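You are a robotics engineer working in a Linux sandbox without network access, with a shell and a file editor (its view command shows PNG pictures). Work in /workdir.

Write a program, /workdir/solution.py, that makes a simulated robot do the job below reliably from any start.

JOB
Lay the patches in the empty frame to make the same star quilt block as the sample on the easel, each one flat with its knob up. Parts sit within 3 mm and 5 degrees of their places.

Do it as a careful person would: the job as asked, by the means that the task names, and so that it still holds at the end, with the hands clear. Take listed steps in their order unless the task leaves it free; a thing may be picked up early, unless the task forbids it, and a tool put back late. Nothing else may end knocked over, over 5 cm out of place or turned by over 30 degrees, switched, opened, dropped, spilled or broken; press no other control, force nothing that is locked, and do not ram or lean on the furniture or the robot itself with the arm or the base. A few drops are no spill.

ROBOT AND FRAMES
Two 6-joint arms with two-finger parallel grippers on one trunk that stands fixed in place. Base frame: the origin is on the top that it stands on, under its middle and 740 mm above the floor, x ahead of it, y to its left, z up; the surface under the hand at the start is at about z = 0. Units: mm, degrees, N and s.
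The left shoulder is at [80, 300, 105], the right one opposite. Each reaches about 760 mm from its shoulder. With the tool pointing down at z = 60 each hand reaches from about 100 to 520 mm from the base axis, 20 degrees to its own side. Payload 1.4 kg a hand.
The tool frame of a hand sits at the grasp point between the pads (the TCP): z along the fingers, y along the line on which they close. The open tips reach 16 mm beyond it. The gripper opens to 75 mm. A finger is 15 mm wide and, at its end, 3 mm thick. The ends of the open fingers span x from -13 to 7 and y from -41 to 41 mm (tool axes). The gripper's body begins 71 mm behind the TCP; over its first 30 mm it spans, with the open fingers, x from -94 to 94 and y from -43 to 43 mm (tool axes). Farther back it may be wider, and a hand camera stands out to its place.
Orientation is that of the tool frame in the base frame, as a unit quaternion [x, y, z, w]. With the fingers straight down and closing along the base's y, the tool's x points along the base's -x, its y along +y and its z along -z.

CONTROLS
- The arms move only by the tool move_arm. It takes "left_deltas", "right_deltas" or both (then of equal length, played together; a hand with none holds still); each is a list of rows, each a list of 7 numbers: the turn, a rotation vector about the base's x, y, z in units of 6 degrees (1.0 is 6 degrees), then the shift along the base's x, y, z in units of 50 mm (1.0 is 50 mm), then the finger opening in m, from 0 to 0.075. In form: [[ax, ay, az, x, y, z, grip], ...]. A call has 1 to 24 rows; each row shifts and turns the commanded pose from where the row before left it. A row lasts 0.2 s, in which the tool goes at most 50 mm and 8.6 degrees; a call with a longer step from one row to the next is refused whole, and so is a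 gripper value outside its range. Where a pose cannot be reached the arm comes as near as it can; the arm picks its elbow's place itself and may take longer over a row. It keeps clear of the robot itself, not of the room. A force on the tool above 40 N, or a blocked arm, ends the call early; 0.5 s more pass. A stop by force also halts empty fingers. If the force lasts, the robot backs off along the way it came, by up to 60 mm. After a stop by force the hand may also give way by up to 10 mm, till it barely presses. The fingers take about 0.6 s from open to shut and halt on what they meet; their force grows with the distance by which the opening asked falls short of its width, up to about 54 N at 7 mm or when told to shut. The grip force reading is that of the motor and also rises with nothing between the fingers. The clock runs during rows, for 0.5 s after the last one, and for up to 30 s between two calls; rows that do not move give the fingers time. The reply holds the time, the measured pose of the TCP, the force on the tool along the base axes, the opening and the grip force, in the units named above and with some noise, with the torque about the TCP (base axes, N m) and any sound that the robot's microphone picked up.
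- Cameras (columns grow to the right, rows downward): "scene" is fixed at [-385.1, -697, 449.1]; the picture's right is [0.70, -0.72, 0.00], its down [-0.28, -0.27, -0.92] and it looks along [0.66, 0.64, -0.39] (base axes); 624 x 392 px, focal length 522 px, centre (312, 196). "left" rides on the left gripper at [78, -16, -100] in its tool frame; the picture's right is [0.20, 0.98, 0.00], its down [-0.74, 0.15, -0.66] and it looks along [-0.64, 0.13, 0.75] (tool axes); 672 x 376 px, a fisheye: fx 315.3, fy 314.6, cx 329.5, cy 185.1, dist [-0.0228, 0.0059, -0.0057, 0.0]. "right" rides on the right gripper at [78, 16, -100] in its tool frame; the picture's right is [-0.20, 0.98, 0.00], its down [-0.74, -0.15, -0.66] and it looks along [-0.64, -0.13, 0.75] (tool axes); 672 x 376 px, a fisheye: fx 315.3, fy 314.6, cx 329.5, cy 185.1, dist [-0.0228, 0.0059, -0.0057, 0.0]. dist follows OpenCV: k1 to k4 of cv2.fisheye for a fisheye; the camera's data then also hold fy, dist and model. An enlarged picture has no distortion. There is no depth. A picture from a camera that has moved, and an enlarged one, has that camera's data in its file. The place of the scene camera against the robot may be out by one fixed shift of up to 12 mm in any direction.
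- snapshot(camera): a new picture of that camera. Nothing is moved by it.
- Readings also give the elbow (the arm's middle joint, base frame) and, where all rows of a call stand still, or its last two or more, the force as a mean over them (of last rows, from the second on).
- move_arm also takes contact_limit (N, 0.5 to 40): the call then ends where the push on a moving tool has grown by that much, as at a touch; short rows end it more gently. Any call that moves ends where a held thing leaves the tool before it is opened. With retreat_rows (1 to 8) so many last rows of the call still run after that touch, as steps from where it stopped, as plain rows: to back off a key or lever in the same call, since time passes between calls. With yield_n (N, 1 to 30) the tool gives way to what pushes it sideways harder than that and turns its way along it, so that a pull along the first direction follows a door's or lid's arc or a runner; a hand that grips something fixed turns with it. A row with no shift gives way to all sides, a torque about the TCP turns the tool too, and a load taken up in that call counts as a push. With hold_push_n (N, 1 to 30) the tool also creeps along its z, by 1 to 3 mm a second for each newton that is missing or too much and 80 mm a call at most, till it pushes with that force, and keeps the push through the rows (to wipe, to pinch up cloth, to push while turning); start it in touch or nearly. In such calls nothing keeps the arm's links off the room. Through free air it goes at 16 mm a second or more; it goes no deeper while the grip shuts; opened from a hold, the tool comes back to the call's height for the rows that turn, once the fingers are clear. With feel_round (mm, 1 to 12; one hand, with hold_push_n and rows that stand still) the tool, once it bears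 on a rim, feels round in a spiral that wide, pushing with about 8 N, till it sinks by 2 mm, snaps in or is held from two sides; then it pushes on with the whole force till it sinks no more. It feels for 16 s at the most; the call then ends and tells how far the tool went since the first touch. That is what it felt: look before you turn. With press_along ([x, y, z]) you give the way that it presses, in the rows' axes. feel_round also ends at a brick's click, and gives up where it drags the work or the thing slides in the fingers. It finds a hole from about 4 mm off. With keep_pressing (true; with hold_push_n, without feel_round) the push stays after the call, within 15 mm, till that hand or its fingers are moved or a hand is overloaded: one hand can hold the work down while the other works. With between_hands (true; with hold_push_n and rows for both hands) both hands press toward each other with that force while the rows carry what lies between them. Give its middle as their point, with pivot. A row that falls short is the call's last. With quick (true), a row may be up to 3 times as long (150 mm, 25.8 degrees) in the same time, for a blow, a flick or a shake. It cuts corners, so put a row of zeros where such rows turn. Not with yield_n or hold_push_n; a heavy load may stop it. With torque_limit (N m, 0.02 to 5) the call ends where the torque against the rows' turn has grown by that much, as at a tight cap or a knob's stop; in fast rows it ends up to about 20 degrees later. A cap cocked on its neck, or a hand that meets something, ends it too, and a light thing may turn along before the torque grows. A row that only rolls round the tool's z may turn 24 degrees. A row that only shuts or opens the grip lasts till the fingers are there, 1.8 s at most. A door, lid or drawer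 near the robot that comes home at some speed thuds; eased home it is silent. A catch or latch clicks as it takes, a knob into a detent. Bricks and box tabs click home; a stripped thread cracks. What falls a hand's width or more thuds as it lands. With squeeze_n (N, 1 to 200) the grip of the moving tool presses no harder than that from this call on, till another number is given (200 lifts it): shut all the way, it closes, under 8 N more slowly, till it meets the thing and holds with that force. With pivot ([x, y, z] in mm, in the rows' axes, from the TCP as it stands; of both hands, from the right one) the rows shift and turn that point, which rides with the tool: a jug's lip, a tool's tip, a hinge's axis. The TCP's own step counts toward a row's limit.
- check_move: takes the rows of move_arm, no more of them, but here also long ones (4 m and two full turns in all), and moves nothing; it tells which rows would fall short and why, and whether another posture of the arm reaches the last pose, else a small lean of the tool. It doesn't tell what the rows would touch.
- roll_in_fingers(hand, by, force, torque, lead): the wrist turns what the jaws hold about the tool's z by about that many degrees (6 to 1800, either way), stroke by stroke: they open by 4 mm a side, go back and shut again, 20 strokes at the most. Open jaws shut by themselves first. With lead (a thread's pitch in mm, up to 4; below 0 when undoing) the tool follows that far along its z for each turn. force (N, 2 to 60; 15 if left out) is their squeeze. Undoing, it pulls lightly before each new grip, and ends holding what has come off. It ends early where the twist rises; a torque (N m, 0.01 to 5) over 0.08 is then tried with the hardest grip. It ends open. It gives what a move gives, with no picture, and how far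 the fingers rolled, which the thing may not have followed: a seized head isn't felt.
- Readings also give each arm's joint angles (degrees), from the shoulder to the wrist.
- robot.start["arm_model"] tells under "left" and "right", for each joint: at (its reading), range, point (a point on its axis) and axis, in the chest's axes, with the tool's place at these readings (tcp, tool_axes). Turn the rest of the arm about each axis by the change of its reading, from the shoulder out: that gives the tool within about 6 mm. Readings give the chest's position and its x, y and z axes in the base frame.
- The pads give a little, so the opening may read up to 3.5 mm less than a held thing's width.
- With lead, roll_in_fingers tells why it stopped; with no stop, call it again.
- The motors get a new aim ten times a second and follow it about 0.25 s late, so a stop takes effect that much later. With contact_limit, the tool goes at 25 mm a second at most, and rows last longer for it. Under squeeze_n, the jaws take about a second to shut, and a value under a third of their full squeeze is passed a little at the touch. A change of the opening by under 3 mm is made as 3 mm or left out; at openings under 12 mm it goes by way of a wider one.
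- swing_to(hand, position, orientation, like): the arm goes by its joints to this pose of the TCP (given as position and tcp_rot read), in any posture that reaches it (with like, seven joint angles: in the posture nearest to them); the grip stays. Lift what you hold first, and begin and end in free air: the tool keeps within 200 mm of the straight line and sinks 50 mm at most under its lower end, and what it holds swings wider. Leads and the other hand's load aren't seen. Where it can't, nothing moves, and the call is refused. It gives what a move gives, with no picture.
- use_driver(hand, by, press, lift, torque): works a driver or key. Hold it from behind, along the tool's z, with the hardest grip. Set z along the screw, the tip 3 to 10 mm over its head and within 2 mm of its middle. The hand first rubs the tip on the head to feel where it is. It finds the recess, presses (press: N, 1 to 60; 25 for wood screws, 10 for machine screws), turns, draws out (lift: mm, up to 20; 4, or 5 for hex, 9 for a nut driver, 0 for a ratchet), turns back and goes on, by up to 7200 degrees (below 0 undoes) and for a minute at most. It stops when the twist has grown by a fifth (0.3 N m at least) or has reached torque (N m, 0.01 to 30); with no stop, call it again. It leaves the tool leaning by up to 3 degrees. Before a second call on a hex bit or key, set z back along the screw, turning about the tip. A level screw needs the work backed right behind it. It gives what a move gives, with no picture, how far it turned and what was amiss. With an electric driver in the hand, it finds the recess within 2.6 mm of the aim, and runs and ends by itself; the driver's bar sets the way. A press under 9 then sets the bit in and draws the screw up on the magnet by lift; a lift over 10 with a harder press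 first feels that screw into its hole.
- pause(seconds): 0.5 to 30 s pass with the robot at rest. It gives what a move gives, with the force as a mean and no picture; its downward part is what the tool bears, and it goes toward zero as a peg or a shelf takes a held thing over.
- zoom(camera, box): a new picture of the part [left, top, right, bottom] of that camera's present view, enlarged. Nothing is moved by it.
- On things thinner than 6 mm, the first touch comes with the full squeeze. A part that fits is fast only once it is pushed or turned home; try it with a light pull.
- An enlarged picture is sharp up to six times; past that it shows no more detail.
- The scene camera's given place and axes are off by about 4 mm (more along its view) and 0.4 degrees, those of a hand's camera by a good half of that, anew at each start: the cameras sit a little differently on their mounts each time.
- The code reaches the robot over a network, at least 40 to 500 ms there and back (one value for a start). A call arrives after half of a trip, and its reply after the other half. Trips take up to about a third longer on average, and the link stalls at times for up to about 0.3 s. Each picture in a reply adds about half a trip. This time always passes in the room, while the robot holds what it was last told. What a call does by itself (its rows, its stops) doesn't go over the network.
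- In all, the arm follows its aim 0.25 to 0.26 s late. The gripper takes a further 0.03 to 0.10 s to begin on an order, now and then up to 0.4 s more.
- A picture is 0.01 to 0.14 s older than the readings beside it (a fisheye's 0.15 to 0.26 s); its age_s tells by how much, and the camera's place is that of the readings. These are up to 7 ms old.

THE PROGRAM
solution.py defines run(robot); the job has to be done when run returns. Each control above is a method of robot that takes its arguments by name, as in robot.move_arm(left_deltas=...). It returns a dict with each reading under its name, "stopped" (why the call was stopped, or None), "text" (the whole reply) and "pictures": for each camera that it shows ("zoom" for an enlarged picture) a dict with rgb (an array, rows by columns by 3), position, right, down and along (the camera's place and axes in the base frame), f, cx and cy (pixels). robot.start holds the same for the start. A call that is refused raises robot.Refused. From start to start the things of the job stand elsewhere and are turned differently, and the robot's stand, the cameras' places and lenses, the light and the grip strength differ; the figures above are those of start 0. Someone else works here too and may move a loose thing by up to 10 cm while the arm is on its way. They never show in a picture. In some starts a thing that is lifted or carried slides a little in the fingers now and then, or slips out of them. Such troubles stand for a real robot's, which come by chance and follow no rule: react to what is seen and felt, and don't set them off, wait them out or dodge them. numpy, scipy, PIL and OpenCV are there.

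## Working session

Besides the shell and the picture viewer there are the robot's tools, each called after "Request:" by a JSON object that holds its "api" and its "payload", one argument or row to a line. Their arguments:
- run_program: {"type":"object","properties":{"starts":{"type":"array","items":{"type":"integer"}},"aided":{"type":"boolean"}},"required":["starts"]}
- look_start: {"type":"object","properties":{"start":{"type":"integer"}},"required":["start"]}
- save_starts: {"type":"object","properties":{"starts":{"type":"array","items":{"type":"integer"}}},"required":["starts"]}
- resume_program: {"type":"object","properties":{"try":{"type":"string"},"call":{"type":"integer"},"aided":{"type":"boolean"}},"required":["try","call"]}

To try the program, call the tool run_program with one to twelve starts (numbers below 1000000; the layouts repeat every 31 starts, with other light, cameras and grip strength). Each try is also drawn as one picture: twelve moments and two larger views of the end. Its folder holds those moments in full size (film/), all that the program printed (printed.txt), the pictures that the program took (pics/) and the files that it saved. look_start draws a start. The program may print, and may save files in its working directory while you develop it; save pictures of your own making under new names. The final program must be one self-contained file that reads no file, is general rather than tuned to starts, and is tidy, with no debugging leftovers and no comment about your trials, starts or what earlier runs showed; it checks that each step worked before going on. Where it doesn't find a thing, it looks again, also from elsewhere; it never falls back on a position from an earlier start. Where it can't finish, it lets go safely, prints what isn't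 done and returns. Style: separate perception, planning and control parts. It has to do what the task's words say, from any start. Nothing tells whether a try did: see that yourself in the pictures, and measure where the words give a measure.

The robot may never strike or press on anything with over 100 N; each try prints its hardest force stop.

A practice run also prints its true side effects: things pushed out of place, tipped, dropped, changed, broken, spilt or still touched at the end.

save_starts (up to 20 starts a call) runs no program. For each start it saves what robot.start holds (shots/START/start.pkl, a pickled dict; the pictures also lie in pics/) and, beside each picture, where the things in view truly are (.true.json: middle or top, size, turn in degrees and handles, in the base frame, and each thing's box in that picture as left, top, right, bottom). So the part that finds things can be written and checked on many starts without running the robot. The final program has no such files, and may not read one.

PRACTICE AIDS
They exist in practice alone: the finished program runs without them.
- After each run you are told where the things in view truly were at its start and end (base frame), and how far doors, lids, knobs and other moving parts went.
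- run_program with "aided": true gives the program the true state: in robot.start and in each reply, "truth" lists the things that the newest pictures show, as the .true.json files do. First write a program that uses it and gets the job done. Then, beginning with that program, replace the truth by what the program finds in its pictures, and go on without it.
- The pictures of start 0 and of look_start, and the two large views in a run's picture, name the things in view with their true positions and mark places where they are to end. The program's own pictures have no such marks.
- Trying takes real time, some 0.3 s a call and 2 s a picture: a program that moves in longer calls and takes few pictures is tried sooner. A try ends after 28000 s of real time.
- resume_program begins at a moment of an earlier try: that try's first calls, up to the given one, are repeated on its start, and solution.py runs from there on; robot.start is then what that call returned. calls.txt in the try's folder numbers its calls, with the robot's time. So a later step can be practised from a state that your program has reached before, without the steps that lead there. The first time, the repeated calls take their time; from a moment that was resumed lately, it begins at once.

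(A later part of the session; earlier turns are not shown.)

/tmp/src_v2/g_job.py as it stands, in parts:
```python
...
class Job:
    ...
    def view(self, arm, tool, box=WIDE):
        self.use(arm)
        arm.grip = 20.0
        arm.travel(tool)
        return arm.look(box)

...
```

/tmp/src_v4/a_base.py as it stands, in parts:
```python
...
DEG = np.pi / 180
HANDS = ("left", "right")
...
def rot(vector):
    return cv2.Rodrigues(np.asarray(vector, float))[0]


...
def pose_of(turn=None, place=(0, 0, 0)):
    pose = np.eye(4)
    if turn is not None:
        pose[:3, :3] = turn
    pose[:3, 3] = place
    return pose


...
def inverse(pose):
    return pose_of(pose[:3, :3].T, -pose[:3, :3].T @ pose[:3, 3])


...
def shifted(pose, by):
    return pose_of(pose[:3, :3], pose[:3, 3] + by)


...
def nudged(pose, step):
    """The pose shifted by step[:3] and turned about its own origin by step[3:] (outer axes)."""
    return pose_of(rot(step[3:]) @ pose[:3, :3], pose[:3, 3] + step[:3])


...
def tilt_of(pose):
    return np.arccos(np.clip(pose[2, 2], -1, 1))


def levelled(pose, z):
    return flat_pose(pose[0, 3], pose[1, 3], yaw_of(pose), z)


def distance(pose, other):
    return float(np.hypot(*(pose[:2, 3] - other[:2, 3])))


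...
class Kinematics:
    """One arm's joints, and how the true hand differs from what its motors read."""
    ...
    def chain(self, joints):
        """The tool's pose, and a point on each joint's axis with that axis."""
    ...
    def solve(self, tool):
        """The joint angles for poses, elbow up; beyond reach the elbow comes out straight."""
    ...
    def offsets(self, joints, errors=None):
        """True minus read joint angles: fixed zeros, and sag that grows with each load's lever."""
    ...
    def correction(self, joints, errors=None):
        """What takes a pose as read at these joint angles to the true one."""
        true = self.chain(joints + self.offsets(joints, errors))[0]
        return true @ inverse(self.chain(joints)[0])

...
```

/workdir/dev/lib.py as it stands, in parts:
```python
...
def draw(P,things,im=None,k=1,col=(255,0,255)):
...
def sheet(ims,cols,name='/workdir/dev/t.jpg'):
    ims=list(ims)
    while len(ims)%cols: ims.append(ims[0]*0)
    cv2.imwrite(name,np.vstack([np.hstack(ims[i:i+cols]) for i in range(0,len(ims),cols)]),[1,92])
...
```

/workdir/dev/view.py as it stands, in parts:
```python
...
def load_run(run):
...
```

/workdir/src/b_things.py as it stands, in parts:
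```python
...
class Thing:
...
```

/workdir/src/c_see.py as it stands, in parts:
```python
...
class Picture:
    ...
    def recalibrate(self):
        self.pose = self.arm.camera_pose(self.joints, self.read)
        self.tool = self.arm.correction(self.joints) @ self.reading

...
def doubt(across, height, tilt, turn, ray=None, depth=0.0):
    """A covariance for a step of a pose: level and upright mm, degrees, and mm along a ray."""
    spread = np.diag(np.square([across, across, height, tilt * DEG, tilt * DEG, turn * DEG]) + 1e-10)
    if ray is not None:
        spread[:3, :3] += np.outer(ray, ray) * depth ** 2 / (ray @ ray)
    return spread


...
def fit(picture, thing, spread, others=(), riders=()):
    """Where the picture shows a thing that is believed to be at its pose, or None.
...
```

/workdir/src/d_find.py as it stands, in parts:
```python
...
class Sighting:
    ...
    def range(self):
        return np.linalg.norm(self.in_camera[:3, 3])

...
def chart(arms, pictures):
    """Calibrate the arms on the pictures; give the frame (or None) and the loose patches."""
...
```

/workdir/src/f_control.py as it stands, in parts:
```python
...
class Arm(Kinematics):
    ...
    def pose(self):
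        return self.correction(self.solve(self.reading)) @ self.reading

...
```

```bash
cd /workdir; cat src/d_find.py
```

```text
# ======================================================================================
# Perception: finding things, and calibrating the arms on them
# ======================================================================================

@dataclass(eq=False)
class Sighting:
    """A thing as one picture shows it, kept in the camera's axes."""
    picture: Picture
    kind: str
    in_camera: np.ndarray
    root: np.ndarray          # turns a step of that pose into standard deviations
    thing: Thing = None

    @classmethod
    def of(cls, picture, kind, found):
        ray = found.pose[:3, 3] - picture.eye
        bias = doubt(0.4, 0.4, 0.3, 0.2) if kind == "frame" else doubt(
            0.5, 0.5, 2.0, 1.0, ray, 0.02 * np.linalg.norm(ray))
        spread = np.linalg.inv(found.information + 1e-6 * np.eye(6)) + bias
        root = np.linalg.inv(np.linalg.cholesky(spread)) @ np.kron(np.eye(2), picture.pose[:3, :3])
        return cls(picture, kind, inverse(picture.pose) @ found.pose, root)

    @property
    def range(self):
        return np.linalg.norm(self.in_camera[:3, 3])

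    @property
    def on_table(self):
        """The level pose on the table that lies on this line of sight."""
        pose, eye = self.picture.pose @ self.in_camera, self.picture.eye
        top = apply(pose, [0, 0, THICKNESS])
        place = eye + (top - eye) * (eye[2] - THICKNESS) / max(eye[2] - top[2], 1.0)
        return flat_pose(place[0], place[1], yaw_of(pose))


def hull_of(points):
    return cv2.convexHull(np.asarray(points, np.float32))[:, 0]


def middle_of(hull):
    moments = cv2.moments(hull)
    return np.array([moments["m10"], moments["m01"]]) / max(moments["m00"], 1e-6)


def match_outline(blob, kind, eye):
    """The overlap and pose with which a patch best casts this outline on the plane of its top."""
    shape, middle, best = SHAPES[kind], middle_of(blob), (0.0, None)
    shrink = (eye[2] - THICKNESS) / (eye[2] - 0.3 * THICKNESS)
    for yaw in np.arange(0, shape.period, 6 * DEG):
        top = shape.outline @ rot([0, 0, yaw])[:2, :2].T + middle
        hull = hull_of(np.vstack([top, eye[:2] + (top - eye[:2]) * shrink]))
        area, offset = cv2.contourArea(hull), middle_of(hull) - middle
        scale = np.sqrt(cv2.contourArea(blob) / area)
        if not 0.72 < scale < 1.35:
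            continue
        sized = np.float32((blob - middle) / scale + middle + offset)
        shared = cv2.intersectConvexConvex(hull, sized)[0] / area
        if best[0] < shared <= 1:
            best = shared, flat_pose(*(middle - offset), yaw)
    return best


def patch_blobs(picture, reach, step=1.25):
    """Convex outlines of patch-coloured spots on the table, with the kinds that they may be."""
    ahead = picture.pose[:2, 2] / max(np.hypot(*picture.pose[:2, 2]), 1e-6)
    middle = picture.eye[:2] + 0.25 * reach * ahead
    colours, shown = picture.from_above(flat_pose(*middle, 0, THICKNESS), 0.85 * reach, step)
    light = colours[..., 0] + 16
    around = np.where(shown, light, np.percentile(light, 30)).astype(np.uint8)
    contrast = light / cv2.medianBlur(around, 2 * int(55 / step) + 1)
    layers = [(picture.has_colour(colours, kind), [kind]) for kind in COUNTS if kind != "large"]
    layers += [(picture.has_colour(colours, "large") & (contrast > least), ["large"])
               for least in (1.35, 1.15)]
    layers.append(((contrast > 1.25) | picture.has_colour(colours, "any"), list(COUNTS)))
    for mask, kinds in layers:
        mask = cv2.morphologyEx(np.uint8(mask & shown), cv2.MORPH_CLOSE, np.ones((3, 3), np.uint8))
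        mask = cv2.morphologyEx(mask, cv2.MORPH_OPEN, np.ones((2, 2), np.uint8))
        for contour in cv2.findContours(mask, cv2.RETR_EXTERNAL, cv2.CHAIN_APPROX_SIMPLE)[0]:
            hull = hull_of(contour[:, 0] * step + middle - 0.85 * reach)
            if 500 < cv2.contourArea(hull) < 17000 and (
                    np.linalg.norm(middle_of(hull) - picture.eye[:2]) < reach):
                yield hull, kinds


def looks_like(picture, patch, others=(), knob=True):
    """Whether the face has the colour of its kind and a knob stands on it."""
    face = picture.colours_at(apply(patch.pose, patch.shape.face), [patch, *others])
    least = 0.2 if patch.shape is POINT else 0.35
    if picture.has_colour(face, patch.kind, faint=True).sum() < max(least * len(face), 4):
        return False
    wood = picture.colours_at(apply(patch.pose, at_height(circle(2.5), KNOB_TOP - 4)))
    return not knob or picture.has_colour(wood, "knob", faint=True).sum() > max(len(wood) / 2, 2)


def find_patches(picture, reach=340.0, tilt=4.0):
    """Sightings of all loose patches within reach of the camera's foot."""
    sightings = []
    for blob, kinds in patch_blobs(picture, reach):
        if any(cv2.pointPolygonTest(blob, tuple(s.on_table[:2, 3]), False) > 0 for s in sightings):
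            continue
        fits = []
        for kind in kinds:
            shared, pose = match_outline(blob, kind, picture.eye)
            if shared > 0.8 and looks_like(picture, Thing(kind, pose), knob=False):
                ray = pose[:3, 3] - picture.eye
                spread = doubt(2.0, 1.0, tilt, 6.0, ray, 0.015 * tilt * np.linalg.norm(ray))
                found = fit(picture, Thing(kind, pose), spread)
                if found and found.support > 0.75 and found.shown > 0.7 and looks_like(
                        picture, Thing(kind, found.pose)):
                    fits.append((kind, found))
        if fits:
            sightings.append(Sighting.of(picture, *max(fits, key=lambda pair: pair[1].support)))
    return sightings


def find_knob(pictures, kind, spot, half, heights, step=1.25):
    """The level pose of a patch, however it lies, by where all views show its knob; or None."""
    off_centre = np.linalg.norm(grid(12 * step, step), axis=1).reshape(25, 25)
    core, ring = off_centre < KNOB_RADIUS, (off_centre > 11) & (off_centre < 15)

    def share(mask, window):
        return cv2.filter2D(np.float32(mask), -1, np.float32(window / window.sum()))

    best = 0.42, None
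    for z in heights:
        views = knobs = faces = 0
        for picture in pictures:
            colours, shown = picture.from_above(flat_pose(*spot, 0, z + KNOB_MIDDLE), half, step)
            wood = picture.has_colour(colours, "wood") & shown
            face = picture.has_colour(colours, kind, faint=True) & shown
            if kind == "large":
                face &= colours[..., 0] > share(colours[..., 0], core | ring)
            seen = share(shown, core) > 0.7
            views = views + seen
            knobs = knobs + seen * (share(wood, core) - 2 * share(wood, ring))
            faces = faces + seen * share(face, ring)
        score = knobs / np.maximum(views, min(len(pictures), 3)) * (faces > 0.15 * views)
        _, top, _, place = cv2.minMaxLoc(cv2.GaussianBlur(score, (0, 0), 1.5))
        if top > best[0]:
            best = top, flat_pose(*(np.array(place) * step - half + spot), 0, z)
    #D note('KNOB', kind, len(pictures), best[0], best[1] is not None and best[1][:3, 3]); best[1] is not None and [show(p, Thing(kind, best[1])) for p in pictures]
    return best[1]


def is_same(thing, kind, pose, gate):
    turned = abs(wrap(yaw_of(pose) - yaw_of(thing.pose), thing.shape.period))
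    return thing.kind == kind and distance(thing.pose, pose) < gate and turned < 20 * DEG


def group(sightings, gate):
    """Tell which sightings show the same thing; the gate is a share of their range."""
    things = []
    for sighting in sorted(sightings, key=lambda s: s.range):
        pose = sighting.on_table
        same = [t for t in things if is_same(t, sighting.kind, pose, gate * sighting.range)]
        if not same:
            same = [Thing(sighting.kind, pose)]
            things += same
        sighting.thing = min(same, key=lambda t: distance(t.pose, pose))
    return things


def adjust(arms, things, sightings, rounds=5):
    """Fit the arms' errors, each picture's own play and the things' places to all sightings."""
    pictures = list(dict.fromkeys(s.picture for s in sightings))
    play = np.r_[[0.9] * 3, [0.25 * DEG] * 3]
    sizes, places = [], {}
    for owners, size in ((arms, Kinematics.ERROR_SIZES), (pictures, play), (things, [1e3] * 3)):
        for owner in owners:
            places[owner] = slice(len(sizes), len(sizes) + len(size))
            sizes += list(size)
    values, stiffness = np.zeros(len(sizes)), 1 / np.square(sizes)
    for arm in arms:
        values[places[arm]] = arm.errors
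    for round_ in range(rounds):
        by_errors = {}
        for picture in pictures:
            picture.recalibrate()
            by_errors[picture] = np.array([
                difference(picture.arm.camera_pose(picture.joints, picture.read,
                                                   picture.arm.errors + step), picture.pose)
                for step in np.eye(len(Kinematics.ERROR_SIZES)) * 1e-3]).T * 1e3
            picture.pose = nudged(picture.pose, values[places[picture]])
        normal, pull = np.diag(stiffness), -stiffness * values
        for s in sightings:
            seen, pose = s.picture.pose @ s.in_camera, s.thing.pose
            turn = yaw_of(seen) - yaw_of(pose)
            pose = pose @ flat_pose(0, 0, turn - wrap(turn, s.thing.shape.period))
            whiten = s.root @ np.kron(np.eye(2), s.picture.pose[:3, :3].T)
            by_camera = -np.eye(6)
            by_camera[:3, 3:] = -np.cross(np.eye(3), seen[:3, 3] - s.picture.eye).T
            slopes = np.zeros((6, len(sizes)))
            slopes[:, places[s.thing]] = whiten[:, [0, 1, 5]]
            slopes[:, places[s.picture]] = whiten @ by_camera
            slopes[:, places[s.picture.arm]] = whiten @ by_camera @ by_errors[s.picture]
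            miss = whiten @ difference(seen, pose)
            weight = 1 / (1 + miss @ miss / (12 + 400 / 5 ** round_))
            normal += weight * slopes.T @ slopes
            pull += weight * slopes.T @ miss
        step = np.linalg.solve(normal, pull)
        values += step
        for arm in arms:
            arm.errors = values[places[arm]].copy()
        for thing in things:
            x, y, yaw = step[places[thing]]
            thing.pose, values[places[thing]] = nudged(thing.pose, np.array([x, y, 0, 0, 0, yaw])), 0
    for picture in pictures:
        picture.recalibrate()
        picture.pose = nudged(picture.pose, values[places[picture]])


MAP = flat_pose(250, 0, 0)
MAP_HALF, MAP_STEP = 800.0, 4.0


def table_views(pictures, z, reach):
    """For each picture, its colours on the map of the table and where they count."""
    places = grid(MAP_HALF, MAP_STEP) + MAP[:2, 3]
    for picture in pictures:
        colours, shown = picture.from_above(raised(MAP, z), MAP_HALF, MAP_STEP)
        near = np.linalg.norm(places - picture.eye[:2], axis=1).reshape(shown.shape) < reach
        yield picture, colours, shown & near


def find_frame(pictures):
    """The rough pose of the brown square with a pale inside, or None."""
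    votes = brown = pale = 0
    for picture, colours, shown in table_views(pictures, RAIL_TOP, 380):
        votes = votes + shown
        brown = brown + (shown & picture.has_colour(colours, "frame"))
        pale = pale + (shown & picture.has_colour(colours, "large"))
    brown, pale = (np.float32(count / np.maximum(votes, 1)) for count in (brown, pale))
    points, best = grid(172, MAP_STEP), (0.35, None)
    for yaw in np.arange(-45, 45, 3) * DEG:
        ring = abs(points @ rot([0, 0, yaw])[:2, :2]).max(1).reshape(int(len(points) ** 0.5), -1)
        rails, inside = (ring > INNER) & (ring < OUTER), ring < INNER - 5
        beyond = (ring > OUTER + 5) & (ring < OUTER + 14)
        score = cv2.filter2D(brown, -1, np.float32(rails / rails.sum() - beyond / beyond.sum() / 2))
        score -= 1 - cv2.filter2D(pale, -1, np.float32(inside / inside.sum()))
        _, top, _, place = cv2.minMaxLoc(score)
        if top > best[0]:
            best = top, flat_pose(*(np.array(place) * MAP_STEP - MAP_HALF + MAP[:2, 3]), yaw)
    return best[1]


def chart(arms, pictures):
    """Calibrate the arms on the pictures; give the frame (or None) and the loose patches."""
    for tilt, gates in ((4.0, (0.22, 0.14, 0.08)), (1.0, (0.08, 0.06))):
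        sightings = [s for picture in pictures for s in find_patches(picture, tilt=tilt)]
        for gate in gates:
            chosen = [s for s in sightings if gate < 0.2 or s.range < 290]
            adjust(arms, group(chosen, gate), chosen)
            for picture in set(pictures) - {s.picture for s in chosen}:
                picture.recalibrate()
    frame = Thing("frame", find_frame(pictures))
    if frame.pose is None:
        frame = None
    for picture in pictures if frame else ():
        if distance(picture.pose, frame.pose) < 380:
            found = fit(picture, frame, doubt(3.5, 3.0, 1.0, 1.5))
            if found and found.support > 0.8 and found.shown > 0.35:
                sightings.append(Sighting.of(picture, "frame", found))
    things = group(sightings, 0.07)
    adjust(arms, things, sightings)
    things.sort(key=lambda thing: -sum(1 / s.range for s in sightings if s.thing is thing))
    frame = next((thing for thing in things if thing.kind == "frame"), None)
    patches = []
    for thing in things:
        alike = sum(patch.kind == thing.kind for patch in patches)
        if alike < COUNTS.get(thing.kind, 0) and all(
                distance(thing.pose, patch.pose) > 25 for patch in patches):
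            patches.append(thing)
    return frame, patches


def red_squares(picture):
    """Poses of the red squares in a picture, with x toward their upper side."""
    red = np.uint8(picture.has_colour(picture.lab, "centre") & (picture.hidden == 0))
    red = cv2.morphologyEx(red, cv2.MORPH_OPEN, np.ones((3, 3), np.uint8))
    lens = np.array([[picture.focal, 0, picture.centre[0]], [0, picture.focal, picture.centre[1]],
                     [0, 0, 1]])
    for contour in cv2.findContours(red, cv2.RETR_EXTERNAL, cv2.CHAIN_APPROX_SIMPLE)[0]:
        hull = cv2.convexHull(contour)
        corners = cv2.approxPolyDP(hull, 0.05 * cv2.arcLength(hull, True), True)
        if cv2.contourArea(hull) < 500 or len(corners) != 4:
            continue
        model = at_height(SHAPES["centre"].outline, THICKNESS)
        _, turns, places, _ = cv2.solvePnPGeneric(model, np.float64(corners[::-1]), lens, None,
                                                  flags=cv2.SOLVEPNP_IPPE)
        for turn, place in zip(turns, places):
            pose = picture.pose @ pose_of(rot(turn), place[:, 0])
            quarters = [pose @ flat_pose(0, 0, k * np.pi / 2) for k in range(4)]
            yield max(quarters, key=lambda quarter: quarter[2, 0])


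def read_sample(picture):
    """The sample's pose, and how blue (1) or green (-1) each of its places looks; or None."""
    best, most = None, 7
    for pose in red_squares(picture):
        if not (20 * DEG < tilt_of(pose) < 100 * DEG and pose[2, 3] > 50):
            continue
        pose, votes, agreeing = pose @ flat_pose(0, 0, 0, -FLOOR), [], 0
        for kind, place in star_places():
            patch = Thing(kind or "blue", pose @ place)
            face = patch.shape.face[outside_by(patch.shape.outline, patch.shape.face) < -4]
            colours = picture.colours_at(apply(patch.pose, face), [patch])
            blue, green, own = (picture.has_colour(colours, name, faint=True).sum() / len(face)
                                for name in ("blue", "green", kind or "any"))
            votes.append(int(blue > 0.08 + 4 * green) - int(green > 0.08 + 4 * blue))
            agreeing += own > 0.3 if kind else abs(votes[-1])
        if agreeing > most:
            best, most = (pose, np.array(votes)), agreeing
    return best


def bare_table(pictures, patches):
    """Where on the map the table is bare, or will be once these patches are taken."""
    votes = plain = 0
    for picture, colours, shown in table_views(pictures, 0, 300):
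        grey = shown & (np.linalg.norm(picture.tints(colours), axis=-1) < 0.13)
        if grey.any():
            light = colours[..., 0] + 16
            votes, plain = votes + shown, plain + (grey & (light < 1.45 * np.median(light[grey])))
    bare = cv2.medianBlur(np.uint8(plain > 0.5 * votes), 5)
    for patch in patches:
        place = ((patch.pose[:2, 3] - MAP[:2, 3] + MAP_HALF) / MAP_STEP).round().astype(int)
        cv2.circle(bare, place.tolist(), int((patch.shape.radius + 12) / MAP_STEP), 1, -1)
    return bare
```

```bash
cd /workdir; export OMP_NUM_THREADS=1 OPENBLAS_NUM_THREADS=1; python3 dev/view.py 025_start123 4 330 126 134 136 138; grep -B3 -A30 "held thing left" runs/022_start39/notes.txt | grep "TROUBLE\|MOVE\|KNOB\|DROP" | cut -c1-150; head -3 runs/022_start39/printed.txt; grep -c "x_faults\|FAULT" runs/022_start39/solution.py
```

```text
[996 p287 2606s] TROUBLE the right arm stopped: stopped in row 1 (right hand): the held thing left the tool; the commanded pose is now the measured on
[1007 p289 2638s] MOVE blue left 0.08 [205.   -6.5] [-58.2 -31.8] lay lean -0.00
[1010 p290 2649s] TROUBLE the blue patch is not where it was
laid 17 worst 2.3
12
```

View /workdir/dev/t.jpg

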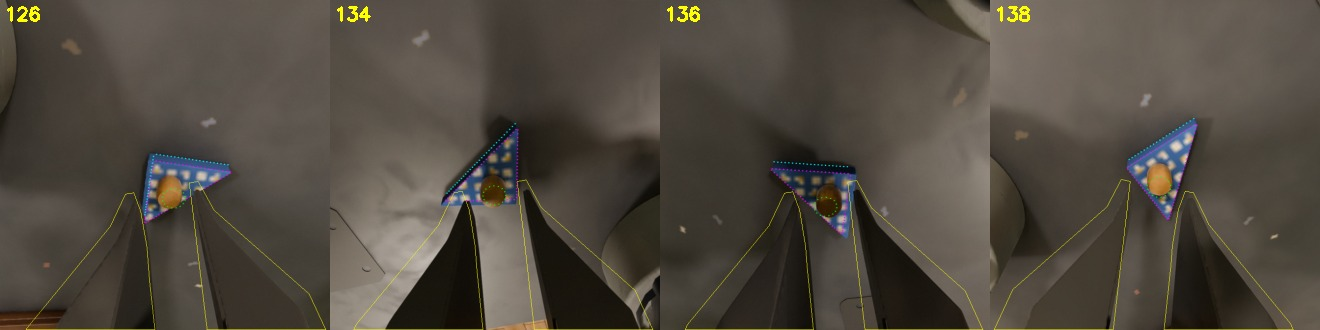

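```bash
cd /workdir; export OMP_NUM_THREADS=1 OPENBLAS_NUM_THREADS=1; cat > dev/t40.py <<'E'
exec(open('/workdir/dev/view.py').read().split("if __name__")[0])
D,pic=load_run('025_start123'); ims=[]
for i in (126,134,136,138,128):
    P=pic(i); t=P.things[0]
    print(i,'fitted',t.pose[:3,3], 'joints',P.joints/DEG)
    best=None
    for dz in (-8,-4,0,4,8,12):
        ray=t.pose[:3,3]+[0,0,8]-P.eye; start=shifted(levelled(t.pose,t.pose[2,3]),ray/ray[2]*dz)
        f=fit(P,Thing(t.kind,start),doubt(1.5,1.0,1.5,3,ray,4.0)); print('  ',dz,f.pose[:3,3],round(f.support,2), round(tilt_of(f.pose)/DEG,1))
        if best is None or f.support>best.support: best=f
    ims.append(cv2.resize(draw(P,[t],k=2)[400:900,350:900],(440,400))); ims.append(cv2.resize(draw(P,[Thing(t.kind,best.pose)],k=2)[400:900,350:900],(440,400)))
sheet(ims[0:6:2]+ims[1:6:2],3)
print([np.round(k[4],3) for k in D['keep'] if k[0]=='chart'][-1][:, :10]/DEG)
E
python3 dev/t40.py
```

```text
126 fitted [ 82.12 108.35   0.94] joints [82.15 33.4  77.98 67.1  91.81 75.92]
   -8 [ 84.08 109.18  -2.64] 0.79 0.9
   -4 [ 78.76 106.49   7.04] 0.82 1.0
   0 [ 78.2  106.62   8.04] 0.95 0.9
   4 [ 78.05 106.64   8.36] 0.96 0.9
   8 [ 78.33 106.79   7.84] 0.96 0.2
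   12 [ 77.91 106.66   8.59] 0.98 0.1
134 fitted [ 74.58 106.43   0.94] joints [ 94.39  30.93  81.4   65.32  91.75 -81.75]
   -8 [ 73.65 106.65  -1.58] 0.87 1.4
   -4 [ 74.4  106.56   0.3 ] 0.9 1.5
   0 [ 78.1  106.09  10.69] 0.98 0.9
   4 [ 78.22 106.06  10.94] 1.0 0.7
   8 [ 78.33 106.01  11.11] 0.98 0.5
   12 [ 78.41 105.97  11.26] 0.98 0.4
136 fitted [ 80.97 110.04   1.43] joints [88.52 42.36 64.02 72.48 92.15 -2.47]
   -8 [ 81.44 110.8   -0.17] 0.8 0.3
   -4 [ 77.87 106.19  10.42] 0.95 1.3
   0 [ 77.84 106.05  10.66] 0.95 1.2
   4 [ 77.83 105.95  10.81] 0.95 1.1
   8 [ 77.82 105.86  10.95] 0.95 1.1
   12 [ 77.8  105.77  11.12] 0.95 1.0
138 fitted [ 79.33 102.2    1.65] joints [ 79.85  -3.63 124.82  57.67  89.9   16.67]
   -8 [ 79.46 102.11   1.42] 1.0 0.9
   -4 [ 79.4  102.17   1.57] 1.0 0.7
   0 [ 79.34 102.24   1.73] 1.0 0.7
   4 [ 79.29 102.3    1.87] 1.0 0.6
   8 [ 79.25 102.36   2.  ] 1.0 0.7
   12 [ 79.19 102.44   2.16] 1.0 0.7
128 fitted [ 401.86 -499.94    0.88] joints [-35.98  26.66  88.88  63.29  92.17 103.5 ]
   -8 [ 401.78 -499.98    0.72] 0.92 0.6
   -4 [ 401.85 -499.95    0.85] 0.92 0.6
   0 [ 401.89 -499.94    0.94] 0.92 0.6
   4 [ 401.95 -499.91    1.06] 0.92 0.6
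   8 [ 402.   -499.89    1.16] 0.92 0.6
   12 [ 402.07 -499.86    1.3 ] 0.92 0.6
[[-0.06 -0.92  1.03  0.74  0.06  3.55  0.29 -0.06  0.11  0.52]
 [-0.69 -0.57  0.52  1.15 -1.72 -0.06  0.17 -0.06  0.06  0.34]]
```

View /workdir/dev/t.jpg

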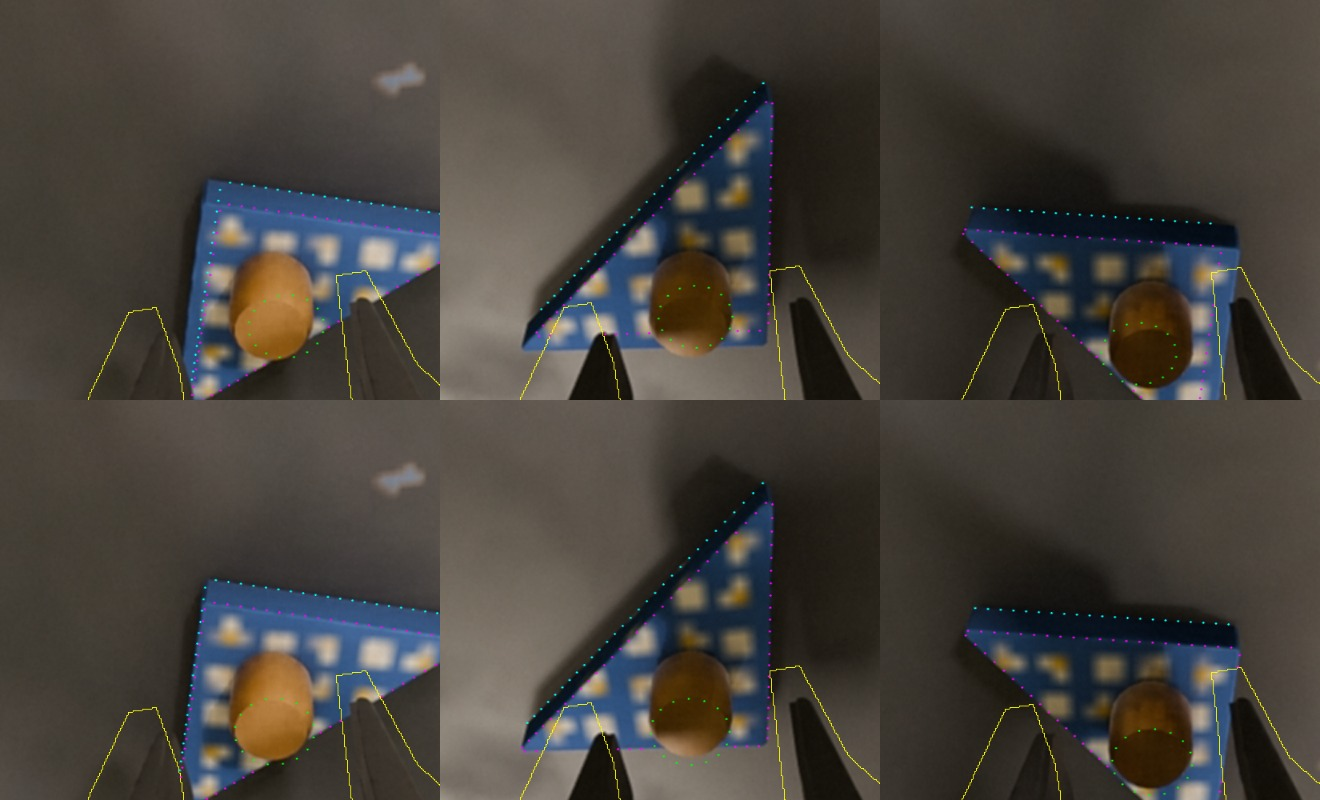

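```bash
cd /workdir; export OMP_NUM_THREADS=1 OPENBLAS_NUM_THREADS=1; nproc; cat > dev/t41.py <<'E'
exec(open('/workdir/dev/view.py').read().split("if __name__")[0])
import re
from multiprocessing import Pool
def one(d):
    run=d.split('/')[-1]; D,pic=load_run(run); out=[]; mv=None
    for l in open(d+'/notes.txt'):
        w=l.split()
        if len(w)>3 and w[3]=='MOVE': mv=w[4]; xy=np.array(re.findall(r'\[([^\]]*)\]',l)[1].split(),float)
        if len(w)>3 and w[3]=='pick' and 'None' not in l:
            i=int(w[1][1:]); P=pic(i)
            if not P.things: continue
            t=P.things[0]; dif=np.array(re.findall(r'\[([^\]]*)\]',l)[1].split(),float); s0=float(l.split(']')[2].split()[0])
            prior=Thing(t.kind,levelled(nudged(t.pose,-dif*np.r_[1,1,1,DEG,DEG,DEG]),0)); ray=prior.pose[:3,3]-P.eye
            f=fit(P,prior,doubt(3.5,2.0,.8,4,ray,7.0)); 
            g=fit(P,Thing(t.kind,shifted(prior.pose,ray/ray[2]*7)),doubt(3.5,2.0,.8,4,ray,4.0))
            out.append((run,i,t.kind,P.arm.hand,P.joints[0]/DEG*-np.sign(P.arm.base[1]),np.linalg.norm(t.pose[:2,3]-P.arm.base),t.pose[2,3],s0,f.pose[2,3],f.support,g.pose[2,3],g.support,distance(f.pose,t.pose)))
    return out
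with Pool(4) as p: R=sum(p.map(one,sorted(glob.glob('/workdir/runs/02[35]_*'))),[])
pickle.dump(R,open('dev/picks.pkl','wb'))
print(len(R))
for r in R:
    if abs(r[8]-r[6])>1.5 or abs(r[8])>4 or r[9]<r[7]-.05 or r[11]>r[9]+.04: print(r[:4],np.array(r[4:]))
A=np.array([r[4:] for r in R])
for lo in range(-100,100,20):
    m=(A[:,0]>=lo)&(A[:,0]<lo+20)
    if m.any(): print(lo,m.sum(),A[m,4].mean().round(1),A[m,4].std().round(1))
E
time python3 dev/t41.py
```

```text
1
297
('023_start65', 105, 'blue', 'left') [-76.71 399.83   4.     1.     4.65   0.98   4.78   0.98   0.28]
('023_start65', 157, 'green', 'right') [ 71.76 466.99   3.89   1.     4.12   1.     4.19   1.     0.12]
('023_start67', 104, 'blue', 'right') [ 78.09 462.53   5.69   1.     6.11   1.     6.16   1.     0.22]
('023_start67', 123, 'blue', 'right') [ 78.92 306.47   0.14   0.89   2.98   1.     4.13   0.98   1.38]
('023_start72', 34, 'corner', 'right') [ 96.13 447.54  10.78   0.99  11.16   0.99  11.2    0.97   0.26]
('023_start72', 43, 'corner', 'right') [ 73.53 252.57   4.18   0.98   4.38   0.98   4.41   0.98   0.11]
('023_start72', 65, 'large', 'right') [-76.46 306.95   4.03   1.     4.13   1.     4.17   1.     0.05]
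('023_start72', 74, 'large', 'right') [ 45.25 465.81   3.36   0.95   4.04   1.     4.15   1.     0.35]
('023_start72', 86, 'blue', 'right') [ 76.2  342.46   5.87   1.     6.17   1.     6.23   1.     0.16]
('023_start72', 135, 'blue', 'right') [-95.65 156.37   2.69   0.93   4.54   0.98   4.73   0.95   1.03]
('023_start74', 49, 'corner', 'right') [ 89.83 403.79   8.49   1.     8.64   0.97   8.64   0.97   0.08]
('023_start74', 110, 'blue', 'left') [-77.94 338.65   5.02   1.     5.36   1.     5.48   1.     0.18]
('023_start74', 139, 'green', 'left') [-78.11 470.81   1.85   0.9    8.08   0.98   8.12   0.98   2.36]
('023_start85', 120, 'green', 'right') [ 98.29 442.25   5.49   1.     5.85   1.     5.91   1.     0.19]
('023_start88', 44, 'corner', 'right') [ 77.59 487.1    6.49   0.98   6.62   0.98   6.65   0.98   0.08]
('023_start88', 75, 'large', 'right') [ 80.24 438.16   4.83   0.93   5.54   0.98   5.61   0.98   0.3 ]
('023_start88', 96, 'green', 'right') [ 69.18 435.41   4.07   1.     4.24   1.     4.31   1.     0.11]
('023_start88', 171, 'green', 'right') [ 39.13 566.65   3.54   0.94   4.11   0.96   4.28   0.96   0.1 ]
('025_start100', 31, 'corner', 'left') [-73.08 466.71   6.12   0.99   6.35   0.99   6.37   0.99   0.12]
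('025_start100', 128, 'blue', 'left') [-83.03 351.57   5.42   1.     6.24   1.     6.36   1.     0.45]
('025_start100', 156, 'green', 'left') [-33.76  95.47   0.12   0.78   4.79   0.87   5.13   0.87   1.44]
('025_start105', 43, 'corner', 'right') [ 90.04 402.75   8.47   0.99   8.64   0.99   8.66   0.99   0.1 ]
('025_start105', 123, 'blue', 'left') [-84.57 338.32   5.52   1.     5.81   1.     5.86   1.     0.15]
('025_start108', 98, 'large', 'left') [-21.39 493.53   0.95   0.99   2.95   0.98   3.06   0.98   1.26]
('025_start108', 145, 'green', 'left') [-87.53 413.45   4.1    1.     4.33   1.     4.37   1.     0.12]
('025_start113', 86, 'green', 'right') [ 67.   421.54   5.39   0.97   5.91   0.97   6.     0.98   0.27]
('025_start113', 93, 'blue', 'right') [ 71.36 322.94   3.89   0.97   4.63   0.97   4.72   0.97   0.33]
('025_start113', 113, 'green', 'right') [-61.16 427.24   4.13   0.97   4.39   0.97   4.44   0.98   0.15]
('025_start113', 119, 'blue', 'right') [-102.71  223.84    4.06    0.92    4.39    0.92    4.48    0.92    0.17]
('025_start120', 141, 'green', 'right') [ 73.06 457.81   3.25   1.     4.73   1.     4.95   1.     0.99]
('025_start121', 69, 'large', 'right') [-82.68 291.75   3.95   0.99   4.13   0.99   4.19   0.99   0.09]
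('025_start121', 82, 'large', 'right') [ 59.6  571.65   3.9    0.99   4.04   0.98   4.21   0.97   0.23]
('025_start121', 138, 'green', 'right') [ 71.25 456.13   4.51   0.98   4.79   0.98   4.82   0.98   0.14]
('025_start122', 53, 'large', 'left') [-84.66 325.33   4.91   0.96   5.06   0.96   5.1    0.96   0.08]
('025_start122', 100, 'blue', 'left') [ 41.08 182.14  -0.42   0.87   2.5    1.     3.44   1.     1.6 ]
('025_start122', 108, 'green', 'left') [ 41.21 457.92   3.86   0.96   4.28   0.98   4.39   0.98   0.24]
('025_start123', 27, 'corner', 'left') [-82.75 369.89   5.25   0.97   5.48   0.97   5.52   0.97   0.13]
('025_start123', 45, 'corner', 'right') [ 72.21 470.22   7.97   0.99   8.12   0.99   8.14   0.99   0.09]
('025_start123', 107, 'blue', 'left') [-77.48 274.39   3.     0.96   0.28   0.69   7.95   0.96   1.43]
('025_start123', 126, 'blue', 'right') [ 82.15 409.04   0.94   0.82   7.64   0.96   8.39   0.98   4.02]
('025_start123', 134, 'blue', 'right') [ 94.39 406.78   0.94   0.9   11.25   1.    11.23   1.     3.84]
('025_start123', 136, 'blue', 'right') [ 88.52 410.67   1.43   0.81  11.2    0.95  21.47   0.88   5.4 ]
-100 11 4.2 1.3
-80 19 3.3 1.8
-60 24 1.6 1.1
-40 55 0.9 1.1
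-20 54 0.0 1.0
0 38 0.2 1.0
20 36 1.2 1.2
40 20 2.4 1.0
60 27 3.8 1.7
80 10 7.6 3.0
real	0m16.208s
user	0m27.800s
sys	0m0.576s
```

```bash
cd /workdir; export OMP_NUM_THREADS=1 OPENBLAS_NUM_THREADS=1; cp -r src /tmp/src_v5; cat dev/ed.py; cat > dev/t42.py <<'E'
import pickle,numpy as np
R=pickle.load(open('dev/picks.pkl','rb'))
np.set_printoptions(suppress=True,precision=2,linewidth=200)
for run in sorted({r[0] for r in R}):
  for h in ('left','right'):
    A=np.array([r[4:] for r in R if r[0]==run and r[3]==h and r[9]>.9])
    if len(A)<7: continue
    az,r,z=np.radians(A[:,0]),A[:,1],A[:,4]
    X=np.c_[np.ones(len(z)),(r-350)/400,r*(1-np.cos(az))/400,r*np.sin(az)/400]
    c=np.linalg.solve(X.T@X+np.diag([.01,.05,.01,.05]),X.T@z); print(run,h,len(z),c,(X@c-z).std().round(2),z.std().round(2))
E
python3 dev/t42.py
```

```text
def sub(p,*pairs):
    s=open(p).read()
    for a,b in pairs:
        assert s.count(a)==1,(p,a,s.count(a)); s=s.replace(a,b)
    open(p,'w').write(s)
def cut(p,a,b,new):
    s=open(p).read(); i=s.index(a); j=s.index(b,i); open(p,'w').write(s[:i]+new+s[j:])
g='src/g_job.py'
023_start64 left 9 [-0.33 -0.01  5.3  -0.16] 0.31 1.03
023_start64 right 8 [0.22 0.93 6.16 1.34] 0.41 0.9
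023_start65 left 10 [ 0.89 -0.34  6.6   1.65] 0.63 1.42
023_start65 right 8 [ 0.18 -1.54  5.29  0.14] 0.46 1.43
023_start67 right 15 [ 1.03  0.47  5.77 -1.2 ] 0.53 1.31
023_start71 left 9 [0.21 1.16 8.33 1.31] 0.49 1.27
023_start71 right 8 [-0.63 -0.65  7.78  0.25] 0.43 0.86
023_start72 right 18 [0.34 0.42 8.36 0.53] 0.5 2.54
023_start74 left 9 [0.31 1.44 9.17 1.17] 0.25 2.68
023_start74 right 8 [-0.6  -0.14  7.6   1.46] 0.72 3.0
023_start85 right 17 [ 0.39  0.12  4.23 -0.03] 0.55 1.45
023_start88 right 19 [ 0.48  2.68  5.74 -0.53] 0.65 1.9
025_start100 left 10 [-0.22 -2.39  7.82 -0.36] 0.48 2.4
025_start100 right 9 [ 0.37 -2.24 -2.63 -0.5 ] 0.83 1.15
025_start105 left 8 [-0.22  0.58  8.6   0.79] 0.28 2.01
025_start105 right 10 [-0.06  0.76  7.33  1.14] 0.44 2.56
025_start108 left 10 [ 0.13  1.33  2.24 -1.6 ] 0.67 1.54
025_start108 right 8 [-0.64  0.7   4.74  2.34] 0.75 1.33
025_start113 right 17 [ 0.14 -0.65  6.95  0.72] 0.55 1.77
025_start120 right 17 [ 0.24 -0.76  4.79 -0.03] 0.47 1.32
025_start121 right 17 [ 0.42 -0.71  5.82 -0.25] 0.39 1.39
025_start122 left 10 [1.07 1.2  6.81 1.28] 0.49 1.38
025_start122 right 7 [ 0.36  1.56  8.57 -1.56] 0.59 1.21
025_start123 left 8 [-1.01  2.51  5.81 -2.06] 0.54 2.42
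025_start123 right 12 [-0.34  2.09  8.16  1.74] 0.76 4.75
```

```bash
cd /workdir; export OMP_NUM_THREADS=1 OPENBLAS_NUM_THREADS=1; cat > dev/t43.py <<'E'
exec(open('/workdir/dev/view.py').read().split("if __name__")[0])
import re
from multiprocessing import Pool
R=pickle.load(open('dev/picks.pkl','rb'))
def corr(self,joints,errors=None):
    errors=self.errors if errors is None else errors
    e=np.r_[errors,0,0]
    foot=pose_of(place=(*self.base,0))
    true=foot@pose_of(rot([e[16],e[17],0]))@inverse(foot)@self.chain(joints+self.offsets(joints,errors))[0]
    return true@inverse(self.chain(joints)[0])
def cam(self,joints,read,errors=None):
    errors=self.errors if errors is None else errors
    return self.correction(joints,errors)@read@pose_of(rot(errors[13:16]),errors[10:13])
Kinematics.correction,Kinematics.camera_pose=corr,cam
OLD=Kinematics.ERROR_SIZES
def one(d):
    run=d.split('/')[-1]; Kinematics.ERROR_SIZES=OLD; D,pic=load_run(run)
    picks=[]
    for r in R:
        if r[0]==run and r[9]>.9:
            P=pic(r[1]); t=P.things[0]; ray=t.pose[:3,3]-P.eye; picks.append((P,inverse(P.pose)@shifted(t.pose,ray/ray[2]*(r[8]-r[6])),r[8]))
    Kinematics.ERROR_SIZES=np.r_[OLD,np.array([.5,1.0])*DEG]
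    arms={h:Kinematics(D['start'],h) for h in HANDS}
    n=[k[1] for k in D['keep'] if k[0]=='chart'][0]+1; pics=[]
    for i in range(n):
        P=pic(i); P.arm=arms[P.arm.hand]; P.recalibrate(); pics.append(P)
    frame,loose=chart(list(arms.values()),pics)
    new=[]
    for P,T,z in picks:
        P.arm=arms[P.arm.hand]; P.recalibrate(); p=P.pose@T
        near=min(loose,key=lambda t:distance(t.pose,p)); new.append((z,p[2,3],distance(near.pose,p)))
    new=np.array(new); print(run,len(loose),[a.errors[16:]/DEG for a in arms.values()],'rms z',np.sqrt((new[:,:2]**2).mean(0)),'max',abs(new[:,:2]).max(0),'xy',np.median(new[:,2]).round(1),flush=True)
with Pool(4) as p: p.map(one,sorted(glob.glob('/workdir/runs/02[35]_*')),1)
E
time python3 dev/t43.py
```

```text
023_start71 17 [array([-0.24, -0.85]), array([ 0.16, -0.93])] rms z [1.33 0.84] max [3.28 2.  ] xy 1.9
023_start64 17 [array([-0.14, -0.61]), array([ 0.02, -0.64])] rms z [1.1  0.86] max [2.87 2.2 ] xy 1.1
023_start65 17 [array([-0.22, -0.87]), array([-0.02, -0.78])] rms z [2.1  1.47] max [4.65 2.5 ] xy 2.4
023_start67 16 [array([-0.1 , -0.39]), array([ 0.32, -0.9 ])] rms z [2.37 1.21] max [6.11 2.75] xy 1.8
023_start72 17 [array([ 0.15, -0.79]), array([-0.02, -1.26])] rms z [3.94 1.16] max [11.16  2.09] xy 1.1
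023_start74 17 [array([-0.43, -0.85]), array([-0.06, -0.86])] rms z [3.34 1.83] max [8.64 5.03] xy 1.8
023_start85 17 [array([ 0.04, -0.9 ]), array([ 0.02, -0.72])] rms z [2.52 1.01] max [5.85 2.19] xy 1.3
023_start88 17 [array([ 0. , -0.5]), array([ 0.16, -0.79])] rms z [2.91 1.87] max [6.62 4.51] xy 1.2
025_start105 17 [array([-0.25, -0.88]), array([ 0.11, -0.92])] rms z [2.62 1.25] max [8.64 3.06] xy 1.7
025_start113 17 [array([-0.02, -0.6 ]), array([-0.1 , -1.01])] rms z [2.92 0.8 ] max [5.91 1.79] xy 1.5
025_start108 17 [array([-0.02, -0.44]), array([-0.08, -1.14])] rms z [1.6  1.22] max [4.33 3.6 ] xy 1.5
025_start100 17 [array([-0.01, -0.95]), array([ 0.02, -1.1 ])] rms z [2.48 1.3 ] max [6.35 2.45] xy 2.0
025_start120 17 [array([ 0.06, -0.48]), array([ 0.19, -0.57])] rms z [2.13 1.36] max [4.73 3.29] xy 1.2
025_start121 17 [array([ 0.02, -0.75]), array([ 0.21, -0.76])] rms z [2.18 1.05] max [4.79 2.31] xy 1.3
025_start122 17 [array([-0.35, -1.1 ]), array([ 0.14, -0.86])] rms z [2.47 1.23] max [5.06 3.01] xy 1.5
025_start123 17 [array([-0.14, -0.79]), array([ 0.09, -1.33])] rms z [4.65 1.73] max [11.25  3.66] xy 1.7
real	4m12.001s
user	7m43.891s
sys	0m5.530s
```

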